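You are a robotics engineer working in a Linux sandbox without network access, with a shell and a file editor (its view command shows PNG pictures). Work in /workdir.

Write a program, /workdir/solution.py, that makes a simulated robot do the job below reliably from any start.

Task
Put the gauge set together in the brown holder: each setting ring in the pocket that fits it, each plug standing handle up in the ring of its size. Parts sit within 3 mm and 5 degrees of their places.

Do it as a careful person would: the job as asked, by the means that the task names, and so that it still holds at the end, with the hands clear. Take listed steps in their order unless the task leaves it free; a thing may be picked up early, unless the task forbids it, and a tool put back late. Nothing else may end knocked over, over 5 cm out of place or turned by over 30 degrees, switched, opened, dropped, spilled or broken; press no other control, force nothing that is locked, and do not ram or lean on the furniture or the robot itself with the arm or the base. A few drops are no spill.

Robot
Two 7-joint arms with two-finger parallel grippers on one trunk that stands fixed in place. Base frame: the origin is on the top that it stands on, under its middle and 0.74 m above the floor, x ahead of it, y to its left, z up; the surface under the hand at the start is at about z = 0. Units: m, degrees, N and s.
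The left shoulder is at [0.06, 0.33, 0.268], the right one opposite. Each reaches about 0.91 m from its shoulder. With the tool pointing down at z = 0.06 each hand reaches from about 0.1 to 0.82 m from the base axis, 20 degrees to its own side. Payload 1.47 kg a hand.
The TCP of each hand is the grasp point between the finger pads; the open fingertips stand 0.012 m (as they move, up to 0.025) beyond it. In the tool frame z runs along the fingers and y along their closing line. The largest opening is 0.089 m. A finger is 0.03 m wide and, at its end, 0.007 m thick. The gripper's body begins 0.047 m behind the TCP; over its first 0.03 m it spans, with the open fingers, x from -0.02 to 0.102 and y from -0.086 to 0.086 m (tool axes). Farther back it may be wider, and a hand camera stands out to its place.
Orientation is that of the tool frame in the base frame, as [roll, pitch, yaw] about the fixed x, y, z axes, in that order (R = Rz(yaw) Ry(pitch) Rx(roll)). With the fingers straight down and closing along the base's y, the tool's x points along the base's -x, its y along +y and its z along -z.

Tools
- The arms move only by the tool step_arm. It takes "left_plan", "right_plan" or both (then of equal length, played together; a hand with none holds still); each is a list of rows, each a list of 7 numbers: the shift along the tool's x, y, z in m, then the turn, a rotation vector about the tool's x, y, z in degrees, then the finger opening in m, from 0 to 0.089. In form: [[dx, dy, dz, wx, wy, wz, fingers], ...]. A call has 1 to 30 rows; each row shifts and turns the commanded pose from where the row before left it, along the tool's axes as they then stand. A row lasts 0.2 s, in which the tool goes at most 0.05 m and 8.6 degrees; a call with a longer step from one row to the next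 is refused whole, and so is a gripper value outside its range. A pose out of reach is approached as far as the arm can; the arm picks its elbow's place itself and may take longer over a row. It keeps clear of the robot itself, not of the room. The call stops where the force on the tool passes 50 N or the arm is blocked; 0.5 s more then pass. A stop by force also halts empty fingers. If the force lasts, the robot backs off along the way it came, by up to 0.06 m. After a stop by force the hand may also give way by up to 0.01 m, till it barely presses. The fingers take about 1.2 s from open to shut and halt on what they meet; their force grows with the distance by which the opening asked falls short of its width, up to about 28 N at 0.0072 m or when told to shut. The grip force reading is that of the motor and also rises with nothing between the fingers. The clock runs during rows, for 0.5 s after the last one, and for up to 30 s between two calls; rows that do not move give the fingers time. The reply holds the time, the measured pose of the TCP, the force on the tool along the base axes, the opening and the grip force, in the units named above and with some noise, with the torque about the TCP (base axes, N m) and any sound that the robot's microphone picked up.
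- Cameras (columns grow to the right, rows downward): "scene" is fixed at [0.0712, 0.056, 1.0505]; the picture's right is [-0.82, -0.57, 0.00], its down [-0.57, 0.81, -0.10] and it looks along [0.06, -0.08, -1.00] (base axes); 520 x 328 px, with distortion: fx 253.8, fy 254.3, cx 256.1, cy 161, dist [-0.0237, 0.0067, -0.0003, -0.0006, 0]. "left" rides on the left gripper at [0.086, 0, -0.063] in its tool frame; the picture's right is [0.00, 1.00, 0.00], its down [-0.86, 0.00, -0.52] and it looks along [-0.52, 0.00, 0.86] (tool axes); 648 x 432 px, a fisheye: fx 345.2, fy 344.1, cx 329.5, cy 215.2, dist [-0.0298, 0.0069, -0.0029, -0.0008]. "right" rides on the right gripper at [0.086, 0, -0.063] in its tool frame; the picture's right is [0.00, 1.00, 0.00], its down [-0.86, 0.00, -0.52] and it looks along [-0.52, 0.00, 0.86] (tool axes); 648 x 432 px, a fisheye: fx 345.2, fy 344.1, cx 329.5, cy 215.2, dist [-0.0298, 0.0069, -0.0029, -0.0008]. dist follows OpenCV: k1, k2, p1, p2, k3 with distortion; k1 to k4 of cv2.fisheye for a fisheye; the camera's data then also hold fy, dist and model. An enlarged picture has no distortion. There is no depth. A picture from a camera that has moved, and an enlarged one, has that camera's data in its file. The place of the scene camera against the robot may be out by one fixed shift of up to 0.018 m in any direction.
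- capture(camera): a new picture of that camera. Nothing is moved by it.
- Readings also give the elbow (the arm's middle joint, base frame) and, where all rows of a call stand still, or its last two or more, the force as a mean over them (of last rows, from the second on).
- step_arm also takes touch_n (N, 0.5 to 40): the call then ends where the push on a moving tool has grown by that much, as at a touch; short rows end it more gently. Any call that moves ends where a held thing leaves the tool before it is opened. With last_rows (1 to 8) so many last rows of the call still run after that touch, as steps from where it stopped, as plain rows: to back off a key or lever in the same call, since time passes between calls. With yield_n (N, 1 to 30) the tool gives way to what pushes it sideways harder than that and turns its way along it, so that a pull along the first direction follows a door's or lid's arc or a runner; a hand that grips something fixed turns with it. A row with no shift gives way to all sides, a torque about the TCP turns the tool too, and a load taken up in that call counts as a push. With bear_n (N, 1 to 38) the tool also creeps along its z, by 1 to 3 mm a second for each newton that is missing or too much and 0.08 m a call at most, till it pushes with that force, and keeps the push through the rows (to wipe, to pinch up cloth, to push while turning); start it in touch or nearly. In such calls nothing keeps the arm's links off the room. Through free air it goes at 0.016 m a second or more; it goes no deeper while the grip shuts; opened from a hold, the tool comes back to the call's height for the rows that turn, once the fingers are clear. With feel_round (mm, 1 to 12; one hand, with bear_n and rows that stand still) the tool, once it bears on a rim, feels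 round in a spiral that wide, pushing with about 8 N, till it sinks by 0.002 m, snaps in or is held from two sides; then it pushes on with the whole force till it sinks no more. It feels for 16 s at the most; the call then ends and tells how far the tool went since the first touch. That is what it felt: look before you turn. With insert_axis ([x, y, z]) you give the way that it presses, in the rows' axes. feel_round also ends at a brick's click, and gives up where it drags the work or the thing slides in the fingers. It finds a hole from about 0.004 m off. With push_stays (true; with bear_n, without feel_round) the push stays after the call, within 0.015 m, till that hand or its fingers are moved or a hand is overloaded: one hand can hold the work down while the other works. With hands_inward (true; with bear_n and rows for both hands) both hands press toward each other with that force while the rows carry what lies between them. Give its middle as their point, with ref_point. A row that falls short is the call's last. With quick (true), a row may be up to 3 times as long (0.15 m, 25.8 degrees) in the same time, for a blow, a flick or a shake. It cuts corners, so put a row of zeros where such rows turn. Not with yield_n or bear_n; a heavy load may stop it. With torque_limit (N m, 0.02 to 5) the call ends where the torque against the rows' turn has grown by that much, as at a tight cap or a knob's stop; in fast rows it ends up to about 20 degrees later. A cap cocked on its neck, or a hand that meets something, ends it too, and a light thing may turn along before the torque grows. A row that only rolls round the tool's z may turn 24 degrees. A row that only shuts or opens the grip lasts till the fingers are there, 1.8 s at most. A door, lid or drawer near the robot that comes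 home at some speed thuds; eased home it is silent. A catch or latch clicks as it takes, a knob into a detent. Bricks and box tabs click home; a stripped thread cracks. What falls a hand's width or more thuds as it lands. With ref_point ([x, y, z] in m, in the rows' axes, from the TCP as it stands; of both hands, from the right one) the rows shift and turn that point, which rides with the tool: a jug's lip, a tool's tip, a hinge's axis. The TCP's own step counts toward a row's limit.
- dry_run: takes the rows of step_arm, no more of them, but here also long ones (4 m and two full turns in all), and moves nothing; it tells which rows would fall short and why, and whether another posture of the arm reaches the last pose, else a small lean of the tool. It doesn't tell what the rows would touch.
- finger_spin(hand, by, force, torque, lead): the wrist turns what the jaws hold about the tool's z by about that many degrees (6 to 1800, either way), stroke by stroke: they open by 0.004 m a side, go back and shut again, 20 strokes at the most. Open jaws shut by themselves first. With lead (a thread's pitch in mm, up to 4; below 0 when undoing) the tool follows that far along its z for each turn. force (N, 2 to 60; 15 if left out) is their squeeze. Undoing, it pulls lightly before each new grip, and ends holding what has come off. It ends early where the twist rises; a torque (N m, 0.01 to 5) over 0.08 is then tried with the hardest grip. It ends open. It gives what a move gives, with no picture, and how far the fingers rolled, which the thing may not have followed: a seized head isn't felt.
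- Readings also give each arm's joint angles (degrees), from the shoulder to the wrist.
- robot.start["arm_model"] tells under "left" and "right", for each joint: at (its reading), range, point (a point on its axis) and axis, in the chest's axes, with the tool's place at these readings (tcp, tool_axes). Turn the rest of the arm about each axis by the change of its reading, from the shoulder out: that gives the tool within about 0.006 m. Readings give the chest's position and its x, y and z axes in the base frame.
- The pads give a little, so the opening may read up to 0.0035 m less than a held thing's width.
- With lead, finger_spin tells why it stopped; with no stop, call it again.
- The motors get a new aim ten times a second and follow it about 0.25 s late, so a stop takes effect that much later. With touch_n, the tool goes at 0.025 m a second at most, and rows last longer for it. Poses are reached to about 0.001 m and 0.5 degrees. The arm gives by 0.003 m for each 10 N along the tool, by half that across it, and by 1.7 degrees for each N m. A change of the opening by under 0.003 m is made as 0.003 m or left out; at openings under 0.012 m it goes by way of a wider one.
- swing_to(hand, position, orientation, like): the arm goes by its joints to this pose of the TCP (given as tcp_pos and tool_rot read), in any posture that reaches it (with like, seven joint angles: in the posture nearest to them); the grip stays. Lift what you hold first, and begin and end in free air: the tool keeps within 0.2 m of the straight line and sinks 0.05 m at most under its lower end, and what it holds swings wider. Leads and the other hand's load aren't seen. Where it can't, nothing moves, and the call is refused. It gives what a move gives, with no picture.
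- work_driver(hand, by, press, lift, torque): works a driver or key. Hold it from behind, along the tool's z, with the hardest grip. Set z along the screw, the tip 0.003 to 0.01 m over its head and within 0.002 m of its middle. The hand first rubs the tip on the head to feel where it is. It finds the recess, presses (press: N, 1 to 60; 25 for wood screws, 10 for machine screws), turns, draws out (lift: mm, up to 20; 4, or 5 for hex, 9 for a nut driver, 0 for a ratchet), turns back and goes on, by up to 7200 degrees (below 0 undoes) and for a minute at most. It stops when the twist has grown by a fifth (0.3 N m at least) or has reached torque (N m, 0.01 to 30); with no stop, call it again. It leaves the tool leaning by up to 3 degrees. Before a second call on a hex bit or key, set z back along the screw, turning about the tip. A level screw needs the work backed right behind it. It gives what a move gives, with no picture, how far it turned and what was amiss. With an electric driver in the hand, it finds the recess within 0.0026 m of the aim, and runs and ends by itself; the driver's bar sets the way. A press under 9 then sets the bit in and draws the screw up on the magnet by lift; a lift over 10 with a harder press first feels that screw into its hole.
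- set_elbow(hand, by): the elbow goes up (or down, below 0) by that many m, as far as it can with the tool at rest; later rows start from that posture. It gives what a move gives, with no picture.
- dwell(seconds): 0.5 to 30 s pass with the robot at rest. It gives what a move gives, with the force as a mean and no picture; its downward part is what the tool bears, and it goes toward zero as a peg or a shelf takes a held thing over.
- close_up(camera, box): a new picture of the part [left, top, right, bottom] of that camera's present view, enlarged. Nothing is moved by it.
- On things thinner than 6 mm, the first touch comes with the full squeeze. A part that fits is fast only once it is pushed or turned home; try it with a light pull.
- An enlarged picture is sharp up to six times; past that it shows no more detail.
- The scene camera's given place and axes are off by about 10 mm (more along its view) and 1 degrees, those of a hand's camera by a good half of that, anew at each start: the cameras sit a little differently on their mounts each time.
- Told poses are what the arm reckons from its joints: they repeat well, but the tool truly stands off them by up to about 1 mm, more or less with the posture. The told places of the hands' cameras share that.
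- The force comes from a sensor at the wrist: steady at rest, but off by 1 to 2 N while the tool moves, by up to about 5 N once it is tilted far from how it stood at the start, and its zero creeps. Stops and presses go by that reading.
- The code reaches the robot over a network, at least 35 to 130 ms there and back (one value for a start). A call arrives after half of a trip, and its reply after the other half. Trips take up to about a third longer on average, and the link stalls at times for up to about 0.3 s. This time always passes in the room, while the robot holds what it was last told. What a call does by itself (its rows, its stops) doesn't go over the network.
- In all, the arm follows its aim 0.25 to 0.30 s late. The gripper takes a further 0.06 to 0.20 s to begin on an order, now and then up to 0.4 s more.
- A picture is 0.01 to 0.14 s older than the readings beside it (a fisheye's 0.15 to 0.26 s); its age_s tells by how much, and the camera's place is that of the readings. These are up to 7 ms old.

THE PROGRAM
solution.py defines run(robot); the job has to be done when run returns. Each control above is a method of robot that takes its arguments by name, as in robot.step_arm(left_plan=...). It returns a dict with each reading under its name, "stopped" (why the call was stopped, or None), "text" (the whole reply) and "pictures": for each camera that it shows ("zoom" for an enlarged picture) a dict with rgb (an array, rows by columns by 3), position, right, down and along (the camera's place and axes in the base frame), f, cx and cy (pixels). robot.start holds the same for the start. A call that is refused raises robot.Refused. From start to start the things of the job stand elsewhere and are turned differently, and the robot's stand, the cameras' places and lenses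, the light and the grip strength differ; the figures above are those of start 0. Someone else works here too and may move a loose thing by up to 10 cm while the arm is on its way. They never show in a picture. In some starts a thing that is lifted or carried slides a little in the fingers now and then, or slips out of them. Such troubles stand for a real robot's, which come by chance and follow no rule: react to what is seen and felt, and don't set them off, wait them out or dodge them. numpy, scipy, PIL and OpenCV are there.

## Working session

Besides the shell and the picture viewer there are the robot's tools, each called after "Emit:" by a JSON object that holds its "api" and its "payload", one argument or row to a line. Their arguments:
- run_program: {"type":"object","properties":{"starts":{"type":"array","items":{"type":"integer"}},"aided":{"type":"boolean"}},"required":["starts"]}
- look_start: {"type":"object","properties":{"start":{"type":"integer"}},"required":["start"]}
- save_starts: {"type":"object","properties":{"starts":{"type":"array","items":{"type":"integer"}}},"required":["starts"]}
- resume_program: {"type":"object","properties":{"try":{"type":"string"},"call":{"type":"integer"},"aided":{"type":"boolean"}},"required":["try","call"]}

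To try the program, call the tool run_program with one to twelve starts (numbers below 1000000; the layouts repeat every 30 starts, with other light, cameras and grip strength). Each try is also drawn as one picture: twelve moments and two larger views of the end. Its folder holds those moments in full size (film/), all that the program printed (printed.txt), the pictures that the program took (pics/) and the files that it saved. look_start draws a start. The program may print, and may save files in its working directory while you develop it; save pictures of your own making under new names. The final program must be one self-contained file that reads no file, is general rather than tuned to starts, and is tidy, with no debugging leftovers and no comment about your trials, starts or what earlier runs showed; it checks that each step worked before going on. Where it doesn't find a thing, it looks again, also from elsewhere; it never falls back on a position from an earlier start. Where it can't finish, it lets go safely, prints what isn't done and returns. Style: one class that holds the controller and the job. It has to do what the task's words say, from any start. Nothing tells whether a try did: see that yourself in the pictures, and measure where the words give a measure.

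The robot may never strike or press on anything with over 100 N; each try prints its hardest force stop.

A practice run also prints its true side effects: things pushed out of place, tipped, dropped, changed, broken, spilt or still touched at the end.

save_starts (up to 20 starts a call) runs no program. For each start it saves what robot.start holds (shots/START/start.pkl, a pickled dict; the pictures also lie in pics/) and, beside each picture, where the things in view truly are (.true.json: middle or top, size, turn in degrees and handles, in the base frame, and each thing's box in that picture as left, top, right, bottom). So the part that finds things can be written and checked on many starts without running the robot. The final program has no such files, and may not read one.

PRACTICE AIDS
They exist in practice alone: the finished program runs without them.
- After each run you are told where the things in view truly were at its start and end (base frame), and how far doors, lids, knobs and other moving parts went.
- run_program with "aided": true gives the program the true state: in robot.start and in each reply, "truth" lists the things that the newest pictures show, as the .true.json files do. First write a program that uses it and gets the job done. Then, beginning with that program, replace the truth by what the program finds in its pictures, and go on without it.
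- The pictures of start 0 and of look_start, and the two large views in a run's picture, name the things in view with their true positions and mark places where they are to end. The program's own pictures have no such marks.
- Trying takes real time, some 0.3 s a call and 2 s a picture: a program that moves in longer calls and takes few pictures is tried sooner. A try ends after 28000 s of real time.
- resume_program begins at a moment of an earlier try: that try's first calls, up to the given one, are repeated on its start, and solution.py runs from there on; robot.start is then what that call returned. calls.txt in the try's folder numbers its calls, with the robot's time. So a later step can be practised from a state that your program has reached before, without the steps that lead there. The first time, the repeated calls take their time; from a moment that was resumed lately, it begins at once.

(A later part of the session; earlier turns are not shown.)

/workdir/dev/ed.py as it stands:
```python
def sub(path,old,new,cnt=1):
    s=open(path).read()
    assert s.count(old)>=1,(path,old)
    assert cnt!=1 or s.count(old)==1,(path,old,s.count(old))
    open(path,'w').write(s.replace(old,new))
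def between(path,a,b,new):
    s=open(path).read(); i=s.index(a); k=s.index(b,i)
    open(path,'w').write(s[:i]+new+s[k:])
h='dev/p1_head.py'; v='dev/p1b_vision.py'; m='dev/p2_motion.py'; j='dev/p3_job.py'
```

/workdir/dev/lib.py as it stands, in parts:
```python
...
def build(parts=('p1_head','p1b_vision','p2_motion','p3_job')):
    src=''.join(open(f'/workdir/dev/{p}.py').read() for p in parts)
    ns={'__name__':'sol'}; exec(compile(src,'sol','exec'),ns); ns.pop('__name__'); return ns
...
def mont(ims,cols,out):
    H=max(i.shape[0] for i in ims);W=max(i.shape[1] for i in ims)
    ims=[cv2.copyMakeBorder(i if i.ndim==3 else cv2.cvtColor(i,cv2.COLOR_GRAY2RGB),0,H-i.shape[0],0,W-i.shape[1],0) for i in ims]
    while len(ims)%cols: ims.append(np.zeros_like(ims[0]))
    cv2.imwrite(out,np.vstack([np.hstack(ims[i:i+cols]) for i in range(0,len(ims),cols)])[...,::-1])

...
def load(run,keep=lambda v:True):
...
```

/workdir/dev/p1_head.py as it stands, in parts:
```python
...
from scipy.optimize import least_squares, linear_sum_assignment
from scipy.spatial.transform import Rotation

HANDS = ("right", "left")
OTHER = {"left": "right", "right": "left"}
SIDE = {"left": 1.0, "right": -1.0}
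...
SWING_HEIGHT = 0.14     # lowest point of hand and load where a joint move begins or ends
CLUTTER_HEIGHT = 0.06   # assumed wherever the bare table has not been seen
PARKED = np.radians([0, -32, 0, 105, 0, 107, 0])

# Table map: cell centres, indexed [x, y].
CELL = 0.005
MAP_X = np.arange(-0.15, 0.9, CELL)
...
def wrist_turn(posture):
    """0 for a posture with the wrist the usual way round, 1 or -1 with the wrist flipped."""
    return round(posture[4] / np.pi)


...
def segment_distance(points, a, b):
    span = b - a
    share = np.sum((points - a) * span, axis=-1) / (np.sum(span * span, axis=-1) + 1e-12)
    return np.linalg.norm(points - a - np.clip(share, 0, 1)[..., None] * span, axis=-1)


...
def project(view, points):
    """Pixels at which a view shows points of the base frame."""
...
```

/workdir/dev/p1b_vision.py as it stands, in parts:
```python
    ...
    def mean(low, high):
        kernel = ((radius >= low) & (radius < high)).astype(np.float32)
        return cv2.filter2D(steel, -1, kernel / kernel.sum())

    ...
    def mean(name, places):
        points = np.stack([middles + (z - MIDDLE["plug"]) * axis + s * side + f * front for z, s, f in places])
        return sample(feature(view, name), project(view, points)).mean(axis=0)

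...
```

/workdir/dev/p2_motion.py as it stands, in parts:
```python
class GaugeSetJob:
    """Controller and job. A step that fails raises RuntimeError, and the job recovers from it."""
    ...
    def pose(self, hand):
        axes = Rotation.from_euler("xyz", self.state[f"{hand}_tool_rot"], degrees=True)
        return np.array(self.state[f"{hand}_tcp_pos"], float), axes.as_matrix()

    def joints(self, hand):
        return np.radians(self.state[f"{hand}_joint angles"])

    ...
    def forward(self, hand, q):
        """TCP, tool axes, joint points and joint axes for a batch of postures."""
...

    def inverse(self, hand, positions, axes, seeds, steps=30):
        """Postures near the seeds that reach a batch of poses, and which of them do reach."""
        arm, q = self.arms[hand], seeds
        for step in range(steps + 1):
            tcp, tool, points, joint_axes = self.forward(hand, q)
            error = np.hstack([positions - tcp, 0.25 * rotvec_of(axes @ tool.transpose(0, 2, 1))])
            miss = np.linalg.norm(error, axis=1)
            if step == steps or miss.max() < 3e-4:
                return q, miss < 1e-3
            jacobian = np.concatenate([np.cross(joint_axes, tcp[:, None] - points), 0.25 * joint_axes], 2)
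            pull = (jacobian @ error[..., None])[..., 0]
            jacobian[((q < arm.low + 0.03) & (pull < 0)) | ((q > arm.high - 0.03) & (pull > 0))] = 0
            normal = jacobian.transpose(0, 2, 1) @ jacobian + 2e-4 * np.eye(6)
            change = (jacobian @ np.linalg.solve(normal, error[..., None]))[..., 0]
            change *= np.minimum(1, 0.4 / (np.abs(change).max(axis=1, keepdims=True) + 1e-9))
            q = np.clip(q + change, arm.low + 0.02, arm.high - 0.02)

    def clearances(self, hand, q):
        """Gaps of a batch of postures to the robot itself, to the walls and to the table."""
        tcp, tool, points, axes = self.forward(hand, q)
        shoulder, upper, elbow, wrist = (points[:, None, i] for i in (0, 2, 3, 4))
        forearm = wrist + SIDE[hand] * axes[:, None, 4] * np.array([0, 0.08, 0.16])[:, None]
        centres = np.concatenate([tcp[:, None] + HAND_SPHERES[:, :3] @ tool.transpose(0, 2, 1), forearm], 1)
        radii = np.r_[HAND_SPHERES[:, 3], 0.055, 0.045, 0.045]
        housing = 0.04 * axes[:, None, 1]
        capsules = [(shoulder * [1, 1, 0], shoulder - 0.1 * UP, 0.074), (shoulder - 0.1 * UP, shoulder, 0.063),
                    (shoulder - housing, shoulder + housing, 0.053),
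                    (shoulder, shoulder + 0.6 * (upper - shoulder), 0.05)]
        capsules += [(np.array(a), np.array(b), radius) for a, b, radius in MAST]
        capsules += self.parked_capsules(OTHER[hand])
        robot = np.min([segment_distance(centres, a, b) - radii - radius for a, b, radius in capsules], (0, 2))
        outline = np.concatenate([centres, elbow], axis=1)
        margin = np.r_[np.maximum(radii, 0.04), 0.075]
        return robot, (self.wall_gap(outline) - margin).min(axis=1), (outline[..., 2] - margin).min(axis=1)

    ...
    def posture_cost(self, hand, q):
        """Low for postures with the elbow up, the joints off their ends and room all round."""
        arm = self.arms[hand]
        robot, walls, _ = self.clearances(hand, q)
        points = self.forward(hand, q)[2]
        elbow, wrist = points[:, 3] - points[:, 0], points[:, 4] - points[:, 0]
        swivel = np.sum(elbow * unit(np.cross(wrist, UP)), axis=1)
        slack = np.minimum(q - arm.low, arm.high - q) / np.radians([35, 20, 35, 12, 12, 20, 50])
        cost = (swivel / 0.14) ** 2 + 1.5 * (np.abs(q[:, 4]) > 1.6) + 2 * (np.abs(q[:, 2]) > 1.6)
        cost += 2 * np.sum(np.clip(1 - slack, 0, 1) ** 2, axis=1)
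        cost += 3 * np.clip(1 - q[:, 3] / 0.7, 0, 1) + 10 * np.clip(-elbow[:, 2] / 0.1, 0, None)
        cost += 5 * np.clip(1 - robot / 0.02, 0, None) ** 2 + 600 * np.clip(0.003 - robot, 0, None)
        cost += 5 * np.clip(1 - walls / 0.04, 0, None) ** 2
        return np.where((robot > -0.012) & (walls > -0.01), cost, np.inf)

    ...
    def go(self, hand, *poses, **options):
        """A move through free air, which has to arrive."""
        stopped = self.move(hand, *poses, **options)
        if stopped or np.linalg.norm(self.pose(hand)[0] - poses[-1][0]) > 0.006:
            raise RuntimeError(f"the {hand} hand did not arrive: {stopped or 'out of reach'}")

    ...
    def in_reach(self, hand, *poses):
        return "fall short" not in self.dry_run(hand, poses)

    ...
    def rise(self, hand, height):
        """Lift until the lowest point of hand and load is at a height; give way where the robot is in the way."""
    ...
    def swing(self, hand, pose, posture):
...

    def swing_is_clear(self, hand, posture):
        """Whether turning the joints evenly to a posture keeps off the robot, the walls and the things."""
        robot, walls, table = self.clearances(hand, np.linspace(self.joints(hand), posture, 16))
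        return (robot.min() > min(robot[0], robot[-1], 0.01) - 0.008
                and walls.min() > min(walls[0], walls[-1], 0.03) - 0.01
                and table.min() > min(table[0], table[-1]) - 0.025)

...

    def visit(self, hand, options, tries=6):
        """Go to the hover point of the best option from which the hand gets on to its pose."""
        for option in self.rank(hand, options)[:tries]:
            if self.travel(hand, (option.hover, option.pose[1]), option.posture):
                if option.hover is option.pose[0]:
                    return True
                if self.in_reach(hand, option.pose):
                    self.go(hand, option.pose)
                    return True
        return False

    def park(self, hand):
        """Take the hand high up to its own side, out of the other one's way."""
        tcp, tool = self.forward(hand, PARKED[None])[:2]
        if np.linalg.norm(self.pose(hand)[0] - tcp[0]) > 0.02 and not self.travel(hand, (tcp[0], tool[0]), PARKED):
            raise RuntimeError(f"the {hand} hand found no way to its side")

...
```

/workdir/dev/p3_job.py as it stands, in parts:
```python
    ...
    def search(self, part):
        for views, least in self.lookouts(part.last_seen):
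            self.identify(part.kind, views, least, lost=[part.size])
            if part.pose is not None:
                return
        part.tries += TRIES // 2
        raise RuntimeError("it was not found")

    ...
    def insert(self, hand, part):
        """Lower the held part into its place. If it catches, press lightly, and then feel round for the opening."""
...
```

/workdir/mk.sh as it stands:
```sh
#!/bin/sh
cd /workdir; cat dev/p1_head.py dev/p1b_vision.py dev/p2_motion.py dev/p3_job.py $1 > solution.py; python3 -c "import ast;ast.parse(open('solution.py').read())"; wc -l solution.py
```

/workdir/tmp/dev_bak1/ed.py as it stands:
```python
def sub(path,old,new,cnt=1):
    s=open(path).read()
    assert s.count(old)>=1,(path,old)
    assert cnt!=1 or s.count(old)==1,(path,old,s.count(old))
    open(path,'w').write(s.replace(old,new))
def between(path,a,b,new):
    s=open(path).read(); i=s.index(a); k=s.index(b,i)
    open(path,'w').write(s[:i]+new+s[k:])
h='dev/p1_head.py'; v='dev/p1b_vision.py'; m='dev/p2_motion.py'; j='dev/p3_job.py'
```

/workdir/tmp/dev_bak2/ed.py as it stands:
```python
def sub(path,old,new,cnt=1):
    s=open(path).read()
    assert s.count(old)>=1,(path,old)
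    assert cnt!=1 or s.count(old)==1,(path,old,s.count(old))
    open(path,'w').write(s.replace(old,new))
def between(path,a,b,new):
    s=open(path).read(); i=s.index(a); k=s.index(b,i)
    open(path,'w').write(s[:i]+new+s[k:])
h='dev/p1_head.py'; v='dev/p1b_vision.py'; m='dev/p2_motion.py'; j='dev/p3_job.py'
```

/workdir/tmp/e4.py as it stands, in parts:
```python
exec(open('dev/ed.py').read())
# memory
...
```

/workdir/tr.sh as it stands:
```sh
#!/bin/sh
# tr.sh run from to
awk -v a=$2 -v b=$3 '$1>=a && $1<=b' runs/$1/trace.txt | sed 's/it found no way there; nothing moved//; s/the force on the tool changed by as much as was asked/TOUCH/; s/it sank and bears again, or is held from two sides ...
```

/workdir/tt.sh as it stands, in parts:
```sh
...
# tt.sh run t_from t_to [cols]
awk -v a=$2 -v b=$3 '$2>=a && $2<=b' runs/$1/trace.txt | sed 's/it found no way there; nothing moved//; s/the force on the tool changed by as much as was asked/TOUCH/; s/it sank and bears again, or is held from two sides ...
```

View /workdir/runs/023_start45/film.png

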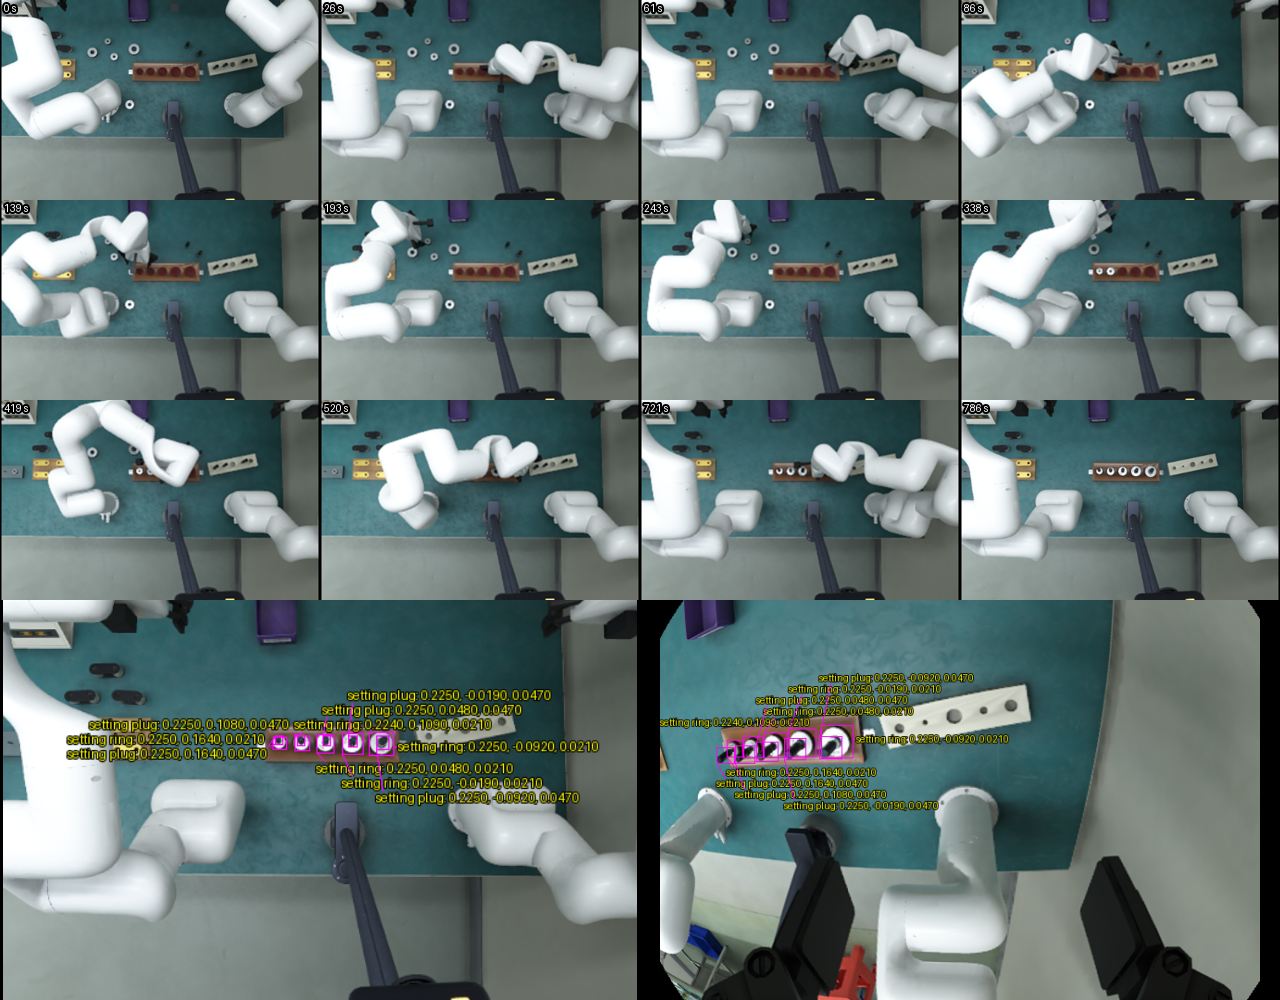

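```bash
cd /workdir && ./tr.sh 023_start45 470 496 200 | grep -v "measure\|evidence"; cat > tmp/t49.py <<'E'
import sys; sys.path.insert(0,'dev')
from lib import *
ns=build(); globals().update(ns)
st=pickle.load(open('shots/15/start.pkl','rb')); j=GaugeSetJob(Record(start=st,Refused=Exception))
L=pickle.load(open('runs/023_start45/log.pkl','rb')); j.table=L['table']; print(j.table)
q=np.radians([[109.5, -49.8, -72.2, 125.4, 156.0, -51.0, 109.0]])
tcp,tool,P,A=j.forward('right',q); print(np.round(P[0],3),np.round(A[0],2),tcp,j.clearances('right',q))
for q0 in ([60,-30,-30,140,160,-50,100],):
  pass
E
python3 tmp/t49.py; sed -n 500,510p runs/023_start45/calls.txt
```

```text
470  624.5      inspect plug 1.49 [178.4, -189.2, 9.0] [-1.  -0.3  0. ]
476  629.0    plan_grasp -> right cost 12.5 direct True stands True w 0.015 open 0.041 aside 0.0 z [ 0.26  0.09 -0.96] q [ 73. -31.  -2. 156. 161. -47.  65.]
484  645.5    step_arm right {'touch_n': 4} [173.1, -189.9, 28.9] F [0.1, -0.7, -0.2] w 0.041  [] 
486  647.1    step_arm right {'touch_n': 4} [171.9, -191.4, 29.2] F [0.1, -0.8, 0.0] w 0.041  [] 
487  648.7    pick -> right cost 12.5 direct True q [ 53. -11.  35. 172. 144. -14. 103.] w 0.0173 grip [-49.3, 0.0, 35.0]
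489  650.5    low_path -> False 4.2 [134.  58. -42.  90. 148. -80. -52.]
490  650.5    low_path -> True 7.6 [-13.  84.  81.  85. 174. -77.  85.]
491  655.0    carry -> True q [168. -96. -92.  93. 160. -70.  93.]
492  655.0    sits -> True off [1.5, 0.0, -0.0]
492  655.0    sight_seat -> [1.5, 0.0, 0.0]
496  661.9    step_arm right {'touch_n': 3} [242.8, 38.0, 70.9] F [0.6, 0.4, 1.0] w 0.0173  16 (right hand): TOUCH [] 
namespace(front=np.float64(0.7250000000000008), right=np.float64(-0.5649999999999996), left=np.float64(0.6950000000000014))
[[ 0.06  -0.33   0.268]
 [ 0.06  -0.33   0.268]
 [ 0.135 -0.541  0.457]
 [ 0.178 -0.515  0.469]
 [ 0.413 -0.254  0.458]
 [ 0.413 -0.254  0.458]
 [ 0.362 -0.243  0.347]] [[ 0.    0.    1.  ]
 [-0.94 -0.33  0.  ]
 [ 0.25 -0.72  0.65]
 [-0.49  0.48  0.73]
 [ 0.53  0.83 -0.18]
 [ 0.73 -0.56 -0.4 ]
 [-0.    0.58 -0.81]] [[ 0.36147511 -0.15623044  0.22449021]] (array([0.16218447]), array([-0.02450204]), array([0.172259]))
500 706.7 s step_arm
501 709.5 s step_arm
502 709.6 s close_up
503 711.2 s step_arm
504 711.2 s dry_run
505 713.0 s step_arm
506 713.4 s dry_run
507 715.7 s step_arm
508 715.8 s close_up
509 717.6 s step_arm
510 717.7 s close_up
```

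```bash
cd /workdir && n=$(grep -n "assemble the 8 mm ring" runs/023_start37/trace.txt | head -1 | cut -d: -f1); tail -n +$n runs/023_start37/trace.txt | grep -v "measure ring" | head -30 | sed 's/it found no way there; nothing moved//; s/  */ /g' | cut -c1-200; cat tmp/show.py; cat > tmp/t50.py <<'E'
import sys; sys.path.insert(0,'dev')
from lib import *
ns=build(); globals().update(ns)
ims=[]
for run,skip in (('023_start37',3),('019_start44',5)):
    L=load(run,lambda v:any('ring' in t['name'] and 70<t['tilt']<110 for t in v.truth)) if run[:3]!='019' else pickle.load(open(f'runs/{run}/log.pkl','rb'))
    k=0; n=0
    for v in L['views']:
        T=[t for t in v.truth if 'ring' in t['name'] and 70<t['tilt']<110]
        if not T or v.rgb is None: continue
        p=project(v,np.array(T[0]['centre'])); s=v.focal[0]/np.linalg.norm(T[0]['centre']-v.origin); r=0.05*s
        if not(0<p[0]<v.rgb.shape[1] and 0<p[1]<v.rgb.shape[0]): continue
        k+=1
        if k%skip!=1 or n>=12: continue
        M=np.array([[100/r,0,100-100/r*p[0]],[0,100/r,100-100/r*p[1]]])
        ims.append(cv2.warpAffine(v.rgb,M,(200,200),flags=cv2.INTER_CUBIC)); n+=1
    print(run,k,T)
mont(ims,6,'tmp/a.png')
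E
python3 tmp/t50.py
```

```text
183 221.7 assemble the 8 mm ring
183 221.7 plan_grasp -> left cost 0.4 direct True stands True w 0.032 open 0.058 aside 0.0 z [ 0. -0. -1.] q [ 59. -10. 19. 137. 4. 53. -0.]
192 236.7 step_arm left {'touch_n': 4} [143.1, -57.8, 33.1] F [0.4, -0.2, 0.1] w 0.0581 [] 
194 239.4 pick -> left cost 0.4 direct True q [ 57. 9. 20. 144. -7. 27. 8.] w 0.0318 grip [-0.5, -0.0, 33.1]
196 240.9 step_arm left {} [142.8, -56.5, 106.2] F [0.0, 0.5, 0.3] w 0.0 5 (left hand): the held thing left the tool [] 
196 240.9 !! the left hand did not arrive: stopped in row 5 (left hand): the held thing left the tool; the commanded pose is now the measured one
196 240.9 recover 
196 240.9 recover 
199 244.1 assemble the 8 mm ring
199 244.1 search [ 0.14264036 -0.05612742 0.0730978 ]
205 251.0 inspect ring 1.48 [144.0, -58.0, 18.0] [0. 0. 1.]
211 257.5 plan_grasp -> right cost 0.2 direct True stands True w 0.032 open 0.058 aside 0.0 z [ 0. -0. -1.] q [ 68. -34. 5. 157. 3. 57. -65.]
219 273.8 step_arm right {'touch_n': 4} [144.2, -58.2, 33.1] F [0.2, 0.3, 0.0] w 0.0581 [] 
221 276.1 pick -> right cost 0.2 direct True q [ 66. -9. 8. 166. 3. 23. -64.] w 0.0318 grip [0.2, -0.0, 33.1]
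223 278.0 step_arm right {} [144.2, -58.1, 129.2] F [0.2, 0.4, 0.0] w 0.0 6 (right hand): the held thing left the tool [] 
223 278.0 !! the right hand did not arrive: stopped in row 6 (right hand): the held thing left the tool; the commanded pose is now the measured one
223 278.0 recover 
224 279.8 recover 
224 279.8 assemble the 8 mm ring
224 279.8 search [ 0.14419368 -0.0580117 0.09612145]
267 348.3 inspect ring 0.91 [558.9, -40.6, 21.6] [0.6 0. 0.8]
306 407.6 inspect ring 0.94 [0.4, -59.7, 40.7] [-0.5 -0. 0.9]
315 423.3 inspect ring 0.92 [313.3, 439.8, 18.0] [ 0. -0. 1.]
325 438.4 inspect ring 0.81 [273.6, -88.2, 18.0] [-0. -0. 1.]
338 461.6 inspect ring 0.98 [557.5, -32.2, 21.1] [0.6 0. 0.8]
379 529.1 inspect ring 0.91 [315.9, 440.1, 25.1] [-0.3 -0.2 0.9]
385 542.4 inspect ring 0.91 [314.7, 329.1, 18.0] [ 0. -0. 1.]
392 551.8 inspect ring 0.85 [315.4, 374.6, 34.1] [0.4 0.2 0.9]
399 559.8 inspect ring 0.84 [254.5, 330.3, 19.5] [-0.4 -0.2 0.9]
406 567.9 inspect ring 0.90 [255.0, 438.0, 31.6] [ 0.5 -0.2 0.9]
import sys; sys.path.insert(0,'dev')
from lib import *
ns=build(); globals().update(ns)
run=sys.argv[1]; L=load(run,lambda v:str(v.n) in sys.argv); ims=[]
for n in map(int,sys.argv[2:]):
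    v=[v for v in L['views'] if v.n==n][0]
    im=draw(ns,v,v.fit) if hasattr(v,'fit') else v.rgb.copy()
    im=cv2.resize(im,None,fx=420/im.shape[0],fy=420/im.shape[0]); cv2.putText(im,str(n),(5,15),0,0.5,(255,255,0)); ims.append(im)
mont(ims,3 if max(i.shape[1] for i in ims)<430 else 2,'tmp/a.png')
023_start37 71 [{'name': 'setting ring', 'centre': [0.176, -0.031, 0.016], 'size': [0.032, 0.032, 0.018], 'yaw': 131.0, 'tilt': 90, 'foot_top_z': [-0.005, 0.037]}]
019_start44 40 [{'name': 'setting ring', 'centre': [0.785, 0.442, 0.021], 'size': [0.044, 0.044, 0.018], 'yaw': -102.0, 'tilt': 96, 'foot_top_z': [-0.01, 0.053]}]
```

View /workdir/tmp/a.png

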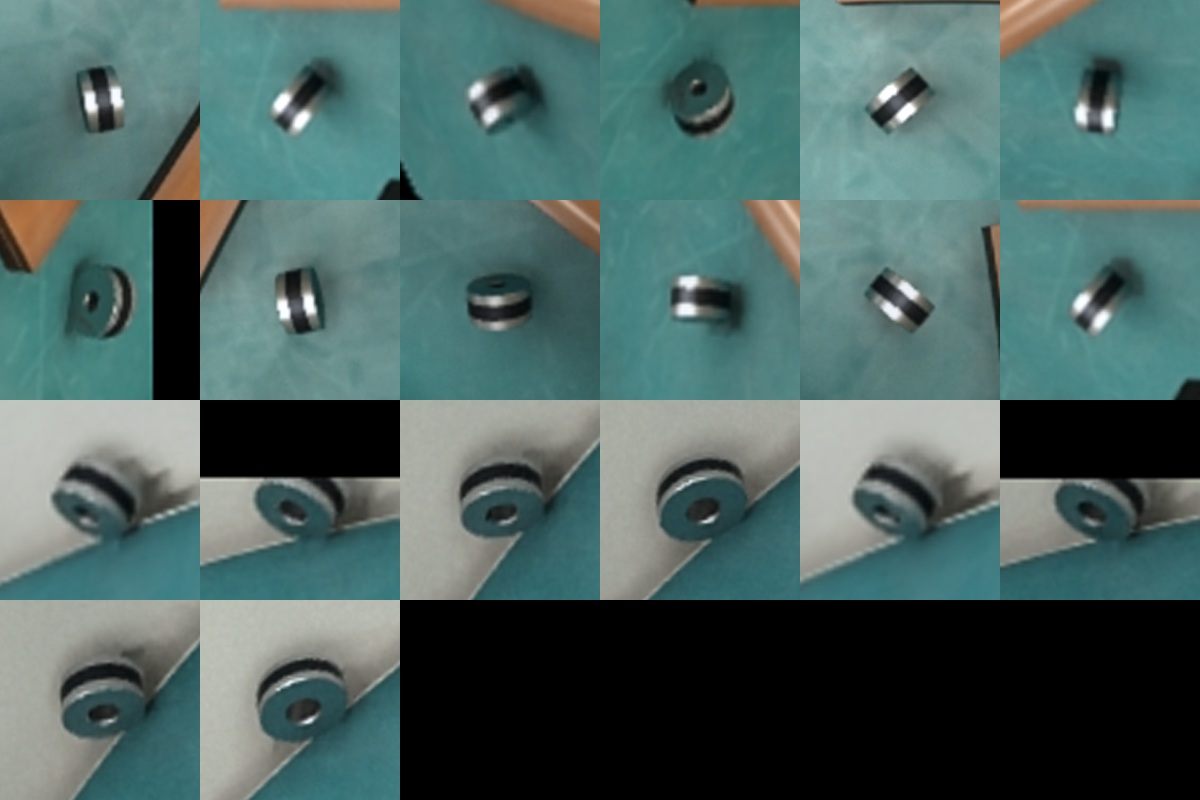

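```bash
cd /workdir && mkdir -p tmp/dev_bak3 && cp dev/*.py tmp/dev_bak3/ && python3 - <<'E'
exec(open('dev/ed.py').read())
between(m,'''    def swing_is_clear(self''','''    def visit(self''','''    def swing_costs(self, hand, postures):
        """Cost of turning the joints evenly between any two postures.

        A way is barred if it nears the walls or the things, and dear if it nears the robot or takes the tool far afield.
        """
        i, j = np.triu_indices(len(postures), 1)
        q = np.linspace(postures[i], postures[j], 16).reshape(-1, 7)
        tcp = self.forward(hand, q)[0].reshape(16, -1, 3)
        gaps = np.reshape([*self.clearances(hand, q), tcp[..., 2].ravel()], (4, 16, -1))
        enough = np.array([0.008, 0.02, 0.14, np.inf])[:, None]
        robot, walls, table, sink = np.minimum(gaps[:, [0, -1]].min(axis=1), enough) - gaps.min(axis=1)
        stray = segment_distance(tcp, tcp[0], tcp[-1]).max(axis=0)
        cost = 1 + np.linalg.norm(postures[i] - postures[j], axis=1) + RISK_COST * ((sink > 0.045) | (stray > 0.19))
        cost += RISK_COST * np.clip(robot / 0.004 - 1, 0, 3)
        costs = np.zeros((len(postures),) * 2)
        costs[i, j] = costs[j, i] = np.where((walls > 0.004) | (table > 0.025), np.inf, cost)
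        return costs

    def stopovers(self, hand, ends):
        """Postures with room all round that may lie between two others: arm raised, wrist as it is or nearly straight."""
        arms = [RAISED, FOLDED, ends[:, :4].mean(axis=0), *ends[:, :4]]
        arms += [[q[0], arm[1], q[2], arm[3]] for q in ends for arm in (RAISED, FOLDED)]
        wrists = [[roll, np.clip(bend, -most, most), spin] for roll, bend, spin in ends[:, 4:] for most in (0.35, np.pi)]
        postures = np.array([np.r_[arm, wrist] for arm in arms for wrist in wrists])
        robot, walls, table = self.clearances(hand, postures)
        return postures[(robot > 0.02) & (walls > 0.03) & (table > 0.12)]

    def leave_other_arm(self, hand):
        """Draw a hand that is close to the other arm out to the front."""
        position, axes = self.aim[hand]
        front = (np.r_[0.36, 0.05 * SIDE[OTHER[hand]], position[2]], axes)
        if np.linalg.norm((position - self.arms[OTHER[hand]].points[0])[:2]) < 0.2 and self.in_reach(hand, front):
            self.go(hand, front)

    def travel(self, hand, pose, posture):
        """Swing to a pose high over the table, by way of other postures if the direct way is not clear."""
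        self.rise(hand, SWING_HEIGHT)
        self.leave_other_arm(hand)
        ends = np.array([posture, self.joints(hand)])
        postures, here = np.vstack([ends, self.stopovers(hand, ends)]), 1
        refused = np.zeros((len(postures),) * 2, bool)
        for _ in range(6):
            postures[here] = self.joints(hand)
            costs = np.where(refused | refused.T, np.inf, self.swing_costs(hand, postures))
            step = dijkstra(costs, indices=0, return_predecessors=True)[1][here]
            if step < 0:
                break
            if not self.swing(hand, self.pose_of(hand, postures[step]) if step else pose, postures[step]):
                refused[here, step] = True
            elif step == 0:
                return True
            else:
                here = step
        return False

''')
sub(m,'''    def inverse(self''','''    def pose_of(self, hand, posture):
        tcp, tool = self.forward(hand, posture[None])[:2]
        return tcp[0], tool[0]

    def inverse(self''')
sub(m,'''        tcp, tool = self.forward(hand, PARKED[None])[:2]
        if np.linalg.norm(self.pose(hand)[0] - tcp[0]) > 0.02 and not self.travel(hand, (tcp[0], tool[0]), PARKED):''',
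'''        pose = self.pose_of(hand, PARKED)
        if np.linalg.norm(self.pose(hand)[0] - pose[0]) > 0.02 and not self.travel(hand, pose, PARKED):''')
sub(m,'''        outline = np.concatenate([centres, elbow], axis=1)
        margin = np.r_[np.maximum(radii, 0.04), 0.075]''','''        outline = np.concatenate([centres, upper, elbow], axis=1)
        margin = np.r_[np.maximum(radii, 0.04), 0.055, 0.075]''')
sub(m,"cost += 5 * np.clip(1 - walls / 0.04, 0, None) ** 2","cost += 9 * np.clip(1 - walls / 0.04, 0, None) ** 2")
sub(h,"from scipy.spatial.transform","from scipy.sparse.csgraph import dijkstra\nfrom scipy.spatial.transform")
sub(h,"PARKED = np.radians([0, -32, 0, 105, 0, 107, 0])\n","""PARKED = np.radians([0, -32, 0, 105, 0, 107, 0])
RAISED, FOLDED = np.radians([[26, -6, 0, 103], [26, -23, 0, 135]])   # shoulder and elbow between two swings
RISK_COST = 10          # of a swing that the robot may refuse
""")
E
grep -n "linear_sum_assignment" dev/*.py; cat > tmp/t51.py <<'E'
import os; os.environ['OMP_NUM_THREADS']='1'; os.environ['OPENBLAS_NUM_THREADS']='1'
import sys; sys.path.insert(0,'dev')
from lib import *
ns=build(); globals().update(ns)
import time,re
st=pickle.load(open('shots/15/start.pkl','rb')); j=GaugeSetJob(Record(start=st,Refused=Exception))
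L=pickle.load(open('runs/023_start45/log.pkl','rb')); j.table=L['table']
Q={'left':[],'right':[]}
for f in glob.glob('runs/02*/trace.txt'):
    hand=None
    for l in open(f):
        m=re.search(r'plan_grasp -> (\w+).* q \[([^]]*)\]',l)
        if m: hand=m.group(1); Q[hand].append(np.radians(np.array(m.group(2).split(),float)))
        m=re.search(r'carry -> True q \[([^]]*)\]',l)
        if m: Q[hand].append(np.radians(np.array(m.group(1).split(),float)))
rng=np.random.default_rng(0)
def route(h,a,b):
    ends=np.array([b,a]); P=np.vstack([ends,j.stopovers(h,ends)]); C=j.swing_costs(h,P); d,pre=dijkstra(C,indices=0,return_predecessors=True)
    path=[1]
    while path[-1]>0: path.append(pre[path[-1]])
    if path[-1]<0: return None
    return [(np.round(np.degrees(P[k])),round(C[i,k]-1-np.linalg.norm(P[i]-P[k]),1)) for i,k in zip(path,path[1:])]
print(route('right',np.radians([168,-96,-92,93,160,-70,93]),PARKED))
print(route('right',np.radians([109.5, -49.8, -72.2, 125.4, 156.0, -51.0, 109.0]),PARKED))
from collections import Counter
for h in HANDS:
    q=np.array(Q[h]+[PARKED]*20); r,w,t=j.clearances(h,q); q=q[(w>0)&(t>0.09)]; cnt=Counter(); t0=time.time()
    for _ in range(300):
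        a,b=q[rng.choice(len(q),2,replace=False)]; R=route(h,a,b)
        flip=wrist_turn(a)!=wrist_turn(b)
        cnt[(flip,None if R is None else (len(R),max(x[1] for x in R)>1))]+=1
    print(h,len(q),sorted(cnt.items(),key=str),(time.time()-t0)/300)
E
python3 tmp/t51.py
```

```text
dev/p1_head.py:12:from scipy.optimize import least_squares, linear_sum_assignment
[(array([168.,  -6., -92., 103., 160., -20.,  93.]), np.float64(-0.0)), (array([ 26., -23.,   0., 135.,   0., 107.,   0.]), np.float64(0.0)), (array([  0., -32.,   0., 105.,   0., 107.,   0.]), np.float64(0.0))]
[(array([ 26., -23.,   0., 135.,   0.,  20.,   0.]), np.float64(0.0)), (array([  0., -32.,   0., 105.,   0., 107.,   0.]), np.float64(-0.0))]
right 393 [((False, (1, np.False_)), 227), ((False, (2, np.False_)), 4), ((True, (2, np.False_)), 58), ((True, (2, np.True_)), 5), ((True, (3, np.False_)), 6)] 0.10118202845255533
left 129 [((False, (1, np.False_)), 220), ((False, (2, np.False_)), 4), ((True, (1, np.False_)), 8), ((True, (2, np.False_)), 60), ((True, (3, np.False_)), 8)] 0.1300304142634074
```

```bash
cd /workdir && ./mk.sh dev/trace.py && wc -l solution.py dev/*.py && cat dev/p1_head.py
```

```text
1685 solution.py
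  1685 solution.py
    38 dev/base.py
    50 dev/collect.py
    19 dev/drop.py
     9 dev/ed.py
    44 dev/kin0.py
    34 dev/lib.py
   206 dev/p1_head.py
   294 dev/p1b_vision.py
   540 dev/p2_motion.py
   559 dev/p3_job.py
    28 dev/probe1.py
    23 dev/probe2.py
    86 dev/trace.py
    45 dev/vis0.py
  3660 total
"""Assemble the gauge set: every ring into its pocket, every plug into its ring.

The hand cameras survey the table and are calibrated on the holder's pockets. Each part is
then measured from close by, picked up, measured again in the fingers, felt into its place
and checked there. Lengths are in metres and angles in radians unless stated otherwise.
"""
from types import SimpleNamespace as Record

import cv2
import numpy as np
from scipy import ndimage
from scipy.optimize import least_squares, linear_sum_assignment
from scipy.sparse.csgraph import dijkstra
from scipy.spatial.transform import Rotation

HANDS = ("right", "left")
OTHER = {"left": "right", "right": "left"}
SIDE = {"left": 1.0, "right": -1.0}
UP = np.array([0.0, 0.0, 1.0])

# The gauge set, smallest size first. A part's pose is the middle of its foot and its axes.
BORES = (0.008, 0.012, 0.016, 0.020, 0.025)
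RING_DIAMETERS = (0.032, 0.038, 0.044, 0.050, 0.056)
SIZES = range(len(BORES))
RING_HEIGHT = 0.018
RING_CHAMFER = 0.0008
PLUG_HEIGHT = 0.070
PLUG_SHOULDER = 0.0247
PLUG_BAND = (0.0305, 0.0355)
HANDLE_FLATS = (0.0140, 0.0144, 0.0149, 0.0154, 0.0160)
HANDLE_CHAMFER = 0.001
HEAD_CHAMFER = 0.0008
HANDLE_SPINS = np.radians([0, 15, 30, 45])
HOLDER_TOP = 0.018
POCKET_RADII = np.array(RING_DIAMETERS) / 2 + 0.0005
POCKET_FLOOR = 0.012
STAND_FLOOR = 0.008
STAND_TOP = 0.024

MIDDLE = {"ring": RING_HEIGHT, "plug": 0.05}   # height of the middle of the edges that are measured
TO_BAND = MIDDLE["plug"] - np.mean(PLUG_BAND)
EDGE_RISE = {"steel": 0.08, "light": 0.12, "green": 0.08, "table": 0.06}
BLOOM = 0.8             # pixels by which bright areas spread in a picture
PAD_GIVE = 0.0006       # how much of a held handle's width the finger pads hide
LEVEL_SLACK = np.array([0.01, 0.01, 1e-4, 1e-4, 1e-4])
UPRIGHT_SLACK = np.array([0.01, 0.01, 0.006, 0.001, 0.001])
LYING_SLACK = np.array([0.01, 0.0004, 0.01, 0.015, 0.1])
FREE_SLACK = np.array([0.01, 0.01, 0.006, 0.15, 0.15])
HELD_SLACK = np.array([0.002, 0.002, 0.0005, 0.002, 0.002])
SLID_SLACK = np.array([0.004, 0.002, 0.004, 0.01, 0.1])

TRIES = 14              # for each part
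OPEN = 0.089
RELEASE = 0.012         # how far the fingers open to let go
DETOUR_COST = 25        # of setting a part down on the way, for another grasp
# By a grasp's outcome: the cost of using its arm and wrist again, its orientation, and its closing line.
BLAME = {"unreached": (2, 15, 0), "obstructed": (2, 5, 20), "held": (0, 4, 0)}
# Ways to fit the fingers round a part: room to open beyond its width, shift along the pads, cost.
APPROACHES = ((0.026, 0.0, 0), (0.013, 0.0, 2), (0.013, 0.008, 4), (0.013, -0.008, 4))
# Pitches of the tool against an upright part that a grasp may have, each with its cost.
PITCHES = {"ring": ((0, 0), (-15, 5), (15, 5)),
           "plug": ((0, 0), (-15, 2), (15, 3), (-30, 4), (-45, 6), (30, 7), (-55, 9), (45, 12)),
           "lying": ((-45, 0), (-55, 1), (75, 4), (89, 5)),
           "shifted": ((0, 6), (-15, 8), (15, 8), (-30, 12))}
CLEAR_HEIGHT = 0.095    # higher than everything on the table
SWING_HEIGHT = 0.14     # lowest point of hand and load where a joint move begins or ends
CLUTTER_HEIGHT = 0.06   # assumed wherever the bare table has not been seen
PARKED = np.radians([0, -32, 0, 105, 0, 107, 0])
RAISED, FOLDED = np.radians([[26, -6, 0, 103], [26, -23, 0, 135]])   # shoulder and elbow between two swings
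RISK_COST = 10          # of a swing that the robot may refuse

# Table map: cell centres, indexed [x, y].
CELL = 0.005
MAP_X = np.arange(-0.15, 0.9, CELL)
MAP_Y = np.arange(-1.0, 0.9, CELL)

# Spheres [x, y, z, radius] that stand for the hand in clearance checks, in tool axes.
HAND_SPHERES = np.array([
    [0, 0.03, 0.005, 0.027], [0, -0.03, 0.005, 0.027], [0, 0.048, -0.04, 0.029],
    [0, -0.048, -0.04, 0.029], [0, 0.03, -0.09, 0.026], [0, -0.03, -0.09, 0.026],
    [0.086, 0, -0.065, 0.012], [0, 0, -0.15, 0.048], [0, 0, -0.2, 0.048], [0, 0, -0.25, 0.04]])
# Capsules (end, end, radius) that stand for the camera mast.
MAST = (((0, 0, 0), (0, 0, 0.05), 0.048), ((0, 0, 0.11), (0.04, 0, 0.11), 0.008),
        ((0, 0, 0.12), (-0.08, 0, 0.8), 0.018))


def unit(v):
    return v / np.linalg.norm(v, axis=-1, keepdims=True)


def turn(rotvec):
    return Rotation.from_rotvec(rotvec).as_matrix()


def rotvec_of(matrix):
    return Rotation.from_matrix(matrix).as_rotvec()


def align(a, b):
    """Smallest rotation that takes the unit vector a to the unit vector b."""
    axis = np.cross(a, b)
    sine = np.linalg.norm(axis, axis=-1, keepdims=True)
    return turn(axis / (sine + 1e-12) * np.arctan2(sine, np.sum(a * b, axis=-1, keepdims=True)))


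def tilt_of(axes):
    """Angle in degrees between a part's axis and the vertical."""
    return np.degrees(np.arccos(np.clip(axes[2, 2], -1, 1)))


def yaw_of(direction):
    return np.degrees(np.arctan2(direction[1], direction[0]))


def wrist_turn(posture):
    """0 for a posture with the wrist the usual way round, 1 or -1 with the wrist flipped."""
    return round(posture[4] / np.pi)


def tool_axes(yaw, pitch=0.0):
    """Fingers down and camera towards -x, pitched (camera up) and yawed, both in degrees."""
    return Rotation.from_euler("ZY", [yaw, pitch], degrees=True).as_matrix() * [-1, 1, -1]


def fingertip(opening):
    """How far the fingertips stand beyond the TCP; their linkage pushes them out as they shut."""
    return np.sqrt(0.055 ** 2 - (opening / 2 - 0.009) ** 2) - 0.030


def segment_distance(points, a, b):
    span = b - a
    share = np.sum((points - a) * span, axis=-1) / (np.sum(span * span, axis=-1) + 1e-12)
    return np.linalg.norm(points - a - np.clip(share, 0, 1)[..., None] * span, axis=-1)


def circle(count, start=0.0):
    angles = start + np.linspace(0, 2 * np.pi, count, endpoint=False)
    return np.stack([np.cos(angles), np.sin(angles), np.zeros(count)], axis=1)


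def project(view, points):
    """Pixels at which a view shows points of the base frame."""
    q = (points - view.origin) @ view.axes
    off_axis = np.hypot(q[..., 0], q[..., 1]) + 1e-12
    angle = np.arctan2(off_axis, q[..., 2])
    if view.dist is None:
        radius = np.tan(np.minimum(angle, 1.5))
    else:
        radius = angle * np.polyval(view.dist, np.minimum(angle, 1.3) ** 2)
    return q[..., :2] * (radius / off_axis)[..., None] * view.focal + view.centre


def rays(view, pixels):
    """Unit directions of pixels, in the camera's own axes."""
    q = (np.asarray(pixels, float) - view.centre) / view.focal
    radius = np.linalg.norm(q, axis=-1, keepdims=True) + 1e-12
    angle = np.arctan(radius)
    if view.dist is not None:
        for _ in range(8):
            angle = radius / np.polyval(view.dist, angle ** 2)
    return np.concatenate([q * np.sin(angle) / radius, np.cos(angle)], axis=-1)


def meet_level(view, directions, height):
    """Points where rays of a view meet a horizontal plane."""
    d = directions @ view.axes.T
    return view.origin + d * ((height - view.origin[2]) / np.minimum(d[..., 2], -1e-6))[..., None]


def sample(image, pixels):
    """Values of a float image at pixels; nan outside it."""
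    flat = pixels.reshape(-1, 2)
    values = ndimage.map_coordinates(image, [flat[:, 1], flat[:, 0]], order=1, cval=np.nan)
    return values.reshape(pixels.shape[:-1])


def feature(view, name):
    """A single-channel image of the view that brings out one material; nan behind the fingers."""
    if name not in view.features:
        r, g, b = cv2.split(cv2.GaussianBlur(view.rgb.astype(np.float32), (0, 0), 0.7))
        least, most = np.minimum(np.minimum(r, g), b), np.maximum(np.maximum(r, g), b)
        image = {
            "steel": lambda: np.log(least + 12) - 0.5 * np.log(most + 12),
            "light": lambda: np.log(g + 12),
            "green": lambda: (g - np.maximum(r, b)) / (g + 12),
            "felt": lambda: (1 - 2.5 * (g - b) / (most - least + 3)) * (r > 1.2 * np.maximum(g, b) + 3),
            "table": lambda: (np.minimum(g, b) - r) / (np.maximum(g, b) + 12),
        }[name]()
        view.features[name] = np.where(view.hidden, np.nan, image).astype(np.float32)
    return view.features[name]


def level_grid(xs, ys, height):
    return np.stack(np.broadcast_arrays(xs[:, None], ys[None, :], height), axis=-1)


def find_steps(image, pixels, normals, reach):
    """Offset and size of the strongest rise of an image along each normal, within reach pixels."""
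    offsets = np.arange(-np.ceil(reach) - 3, np.ceil(reach) + 3.1, 0.5)
    profile = sample(image, pixels[:, None] + offsets[:, None] * normals[:, None])
    rise = np.nan_to_num(7 * ndimage.gaussian_filter1d(profile, 2.0, order=1, radius=5)[:, 5:-5])
    offsets = offsets[5:-5]
    best = np.clip((rise * (1 - 0.3 * (offsets / offsets[-1]) ** 2)).argmax(axis=1), 1, len(offsets) - 2)
    before, peak, after = (rise[np.arange(len(best)), best + k] for k in (-1, 0, 1))
    shift = np.clip(0.5 * (before - after) / np.minimum(before - 2 * peak + after, -1e-6), -1, 1)
    return offsets[best] + 0.5 * shift, np.where(np.isfinite(profile).all(axis=1), peak, np.nan)
```

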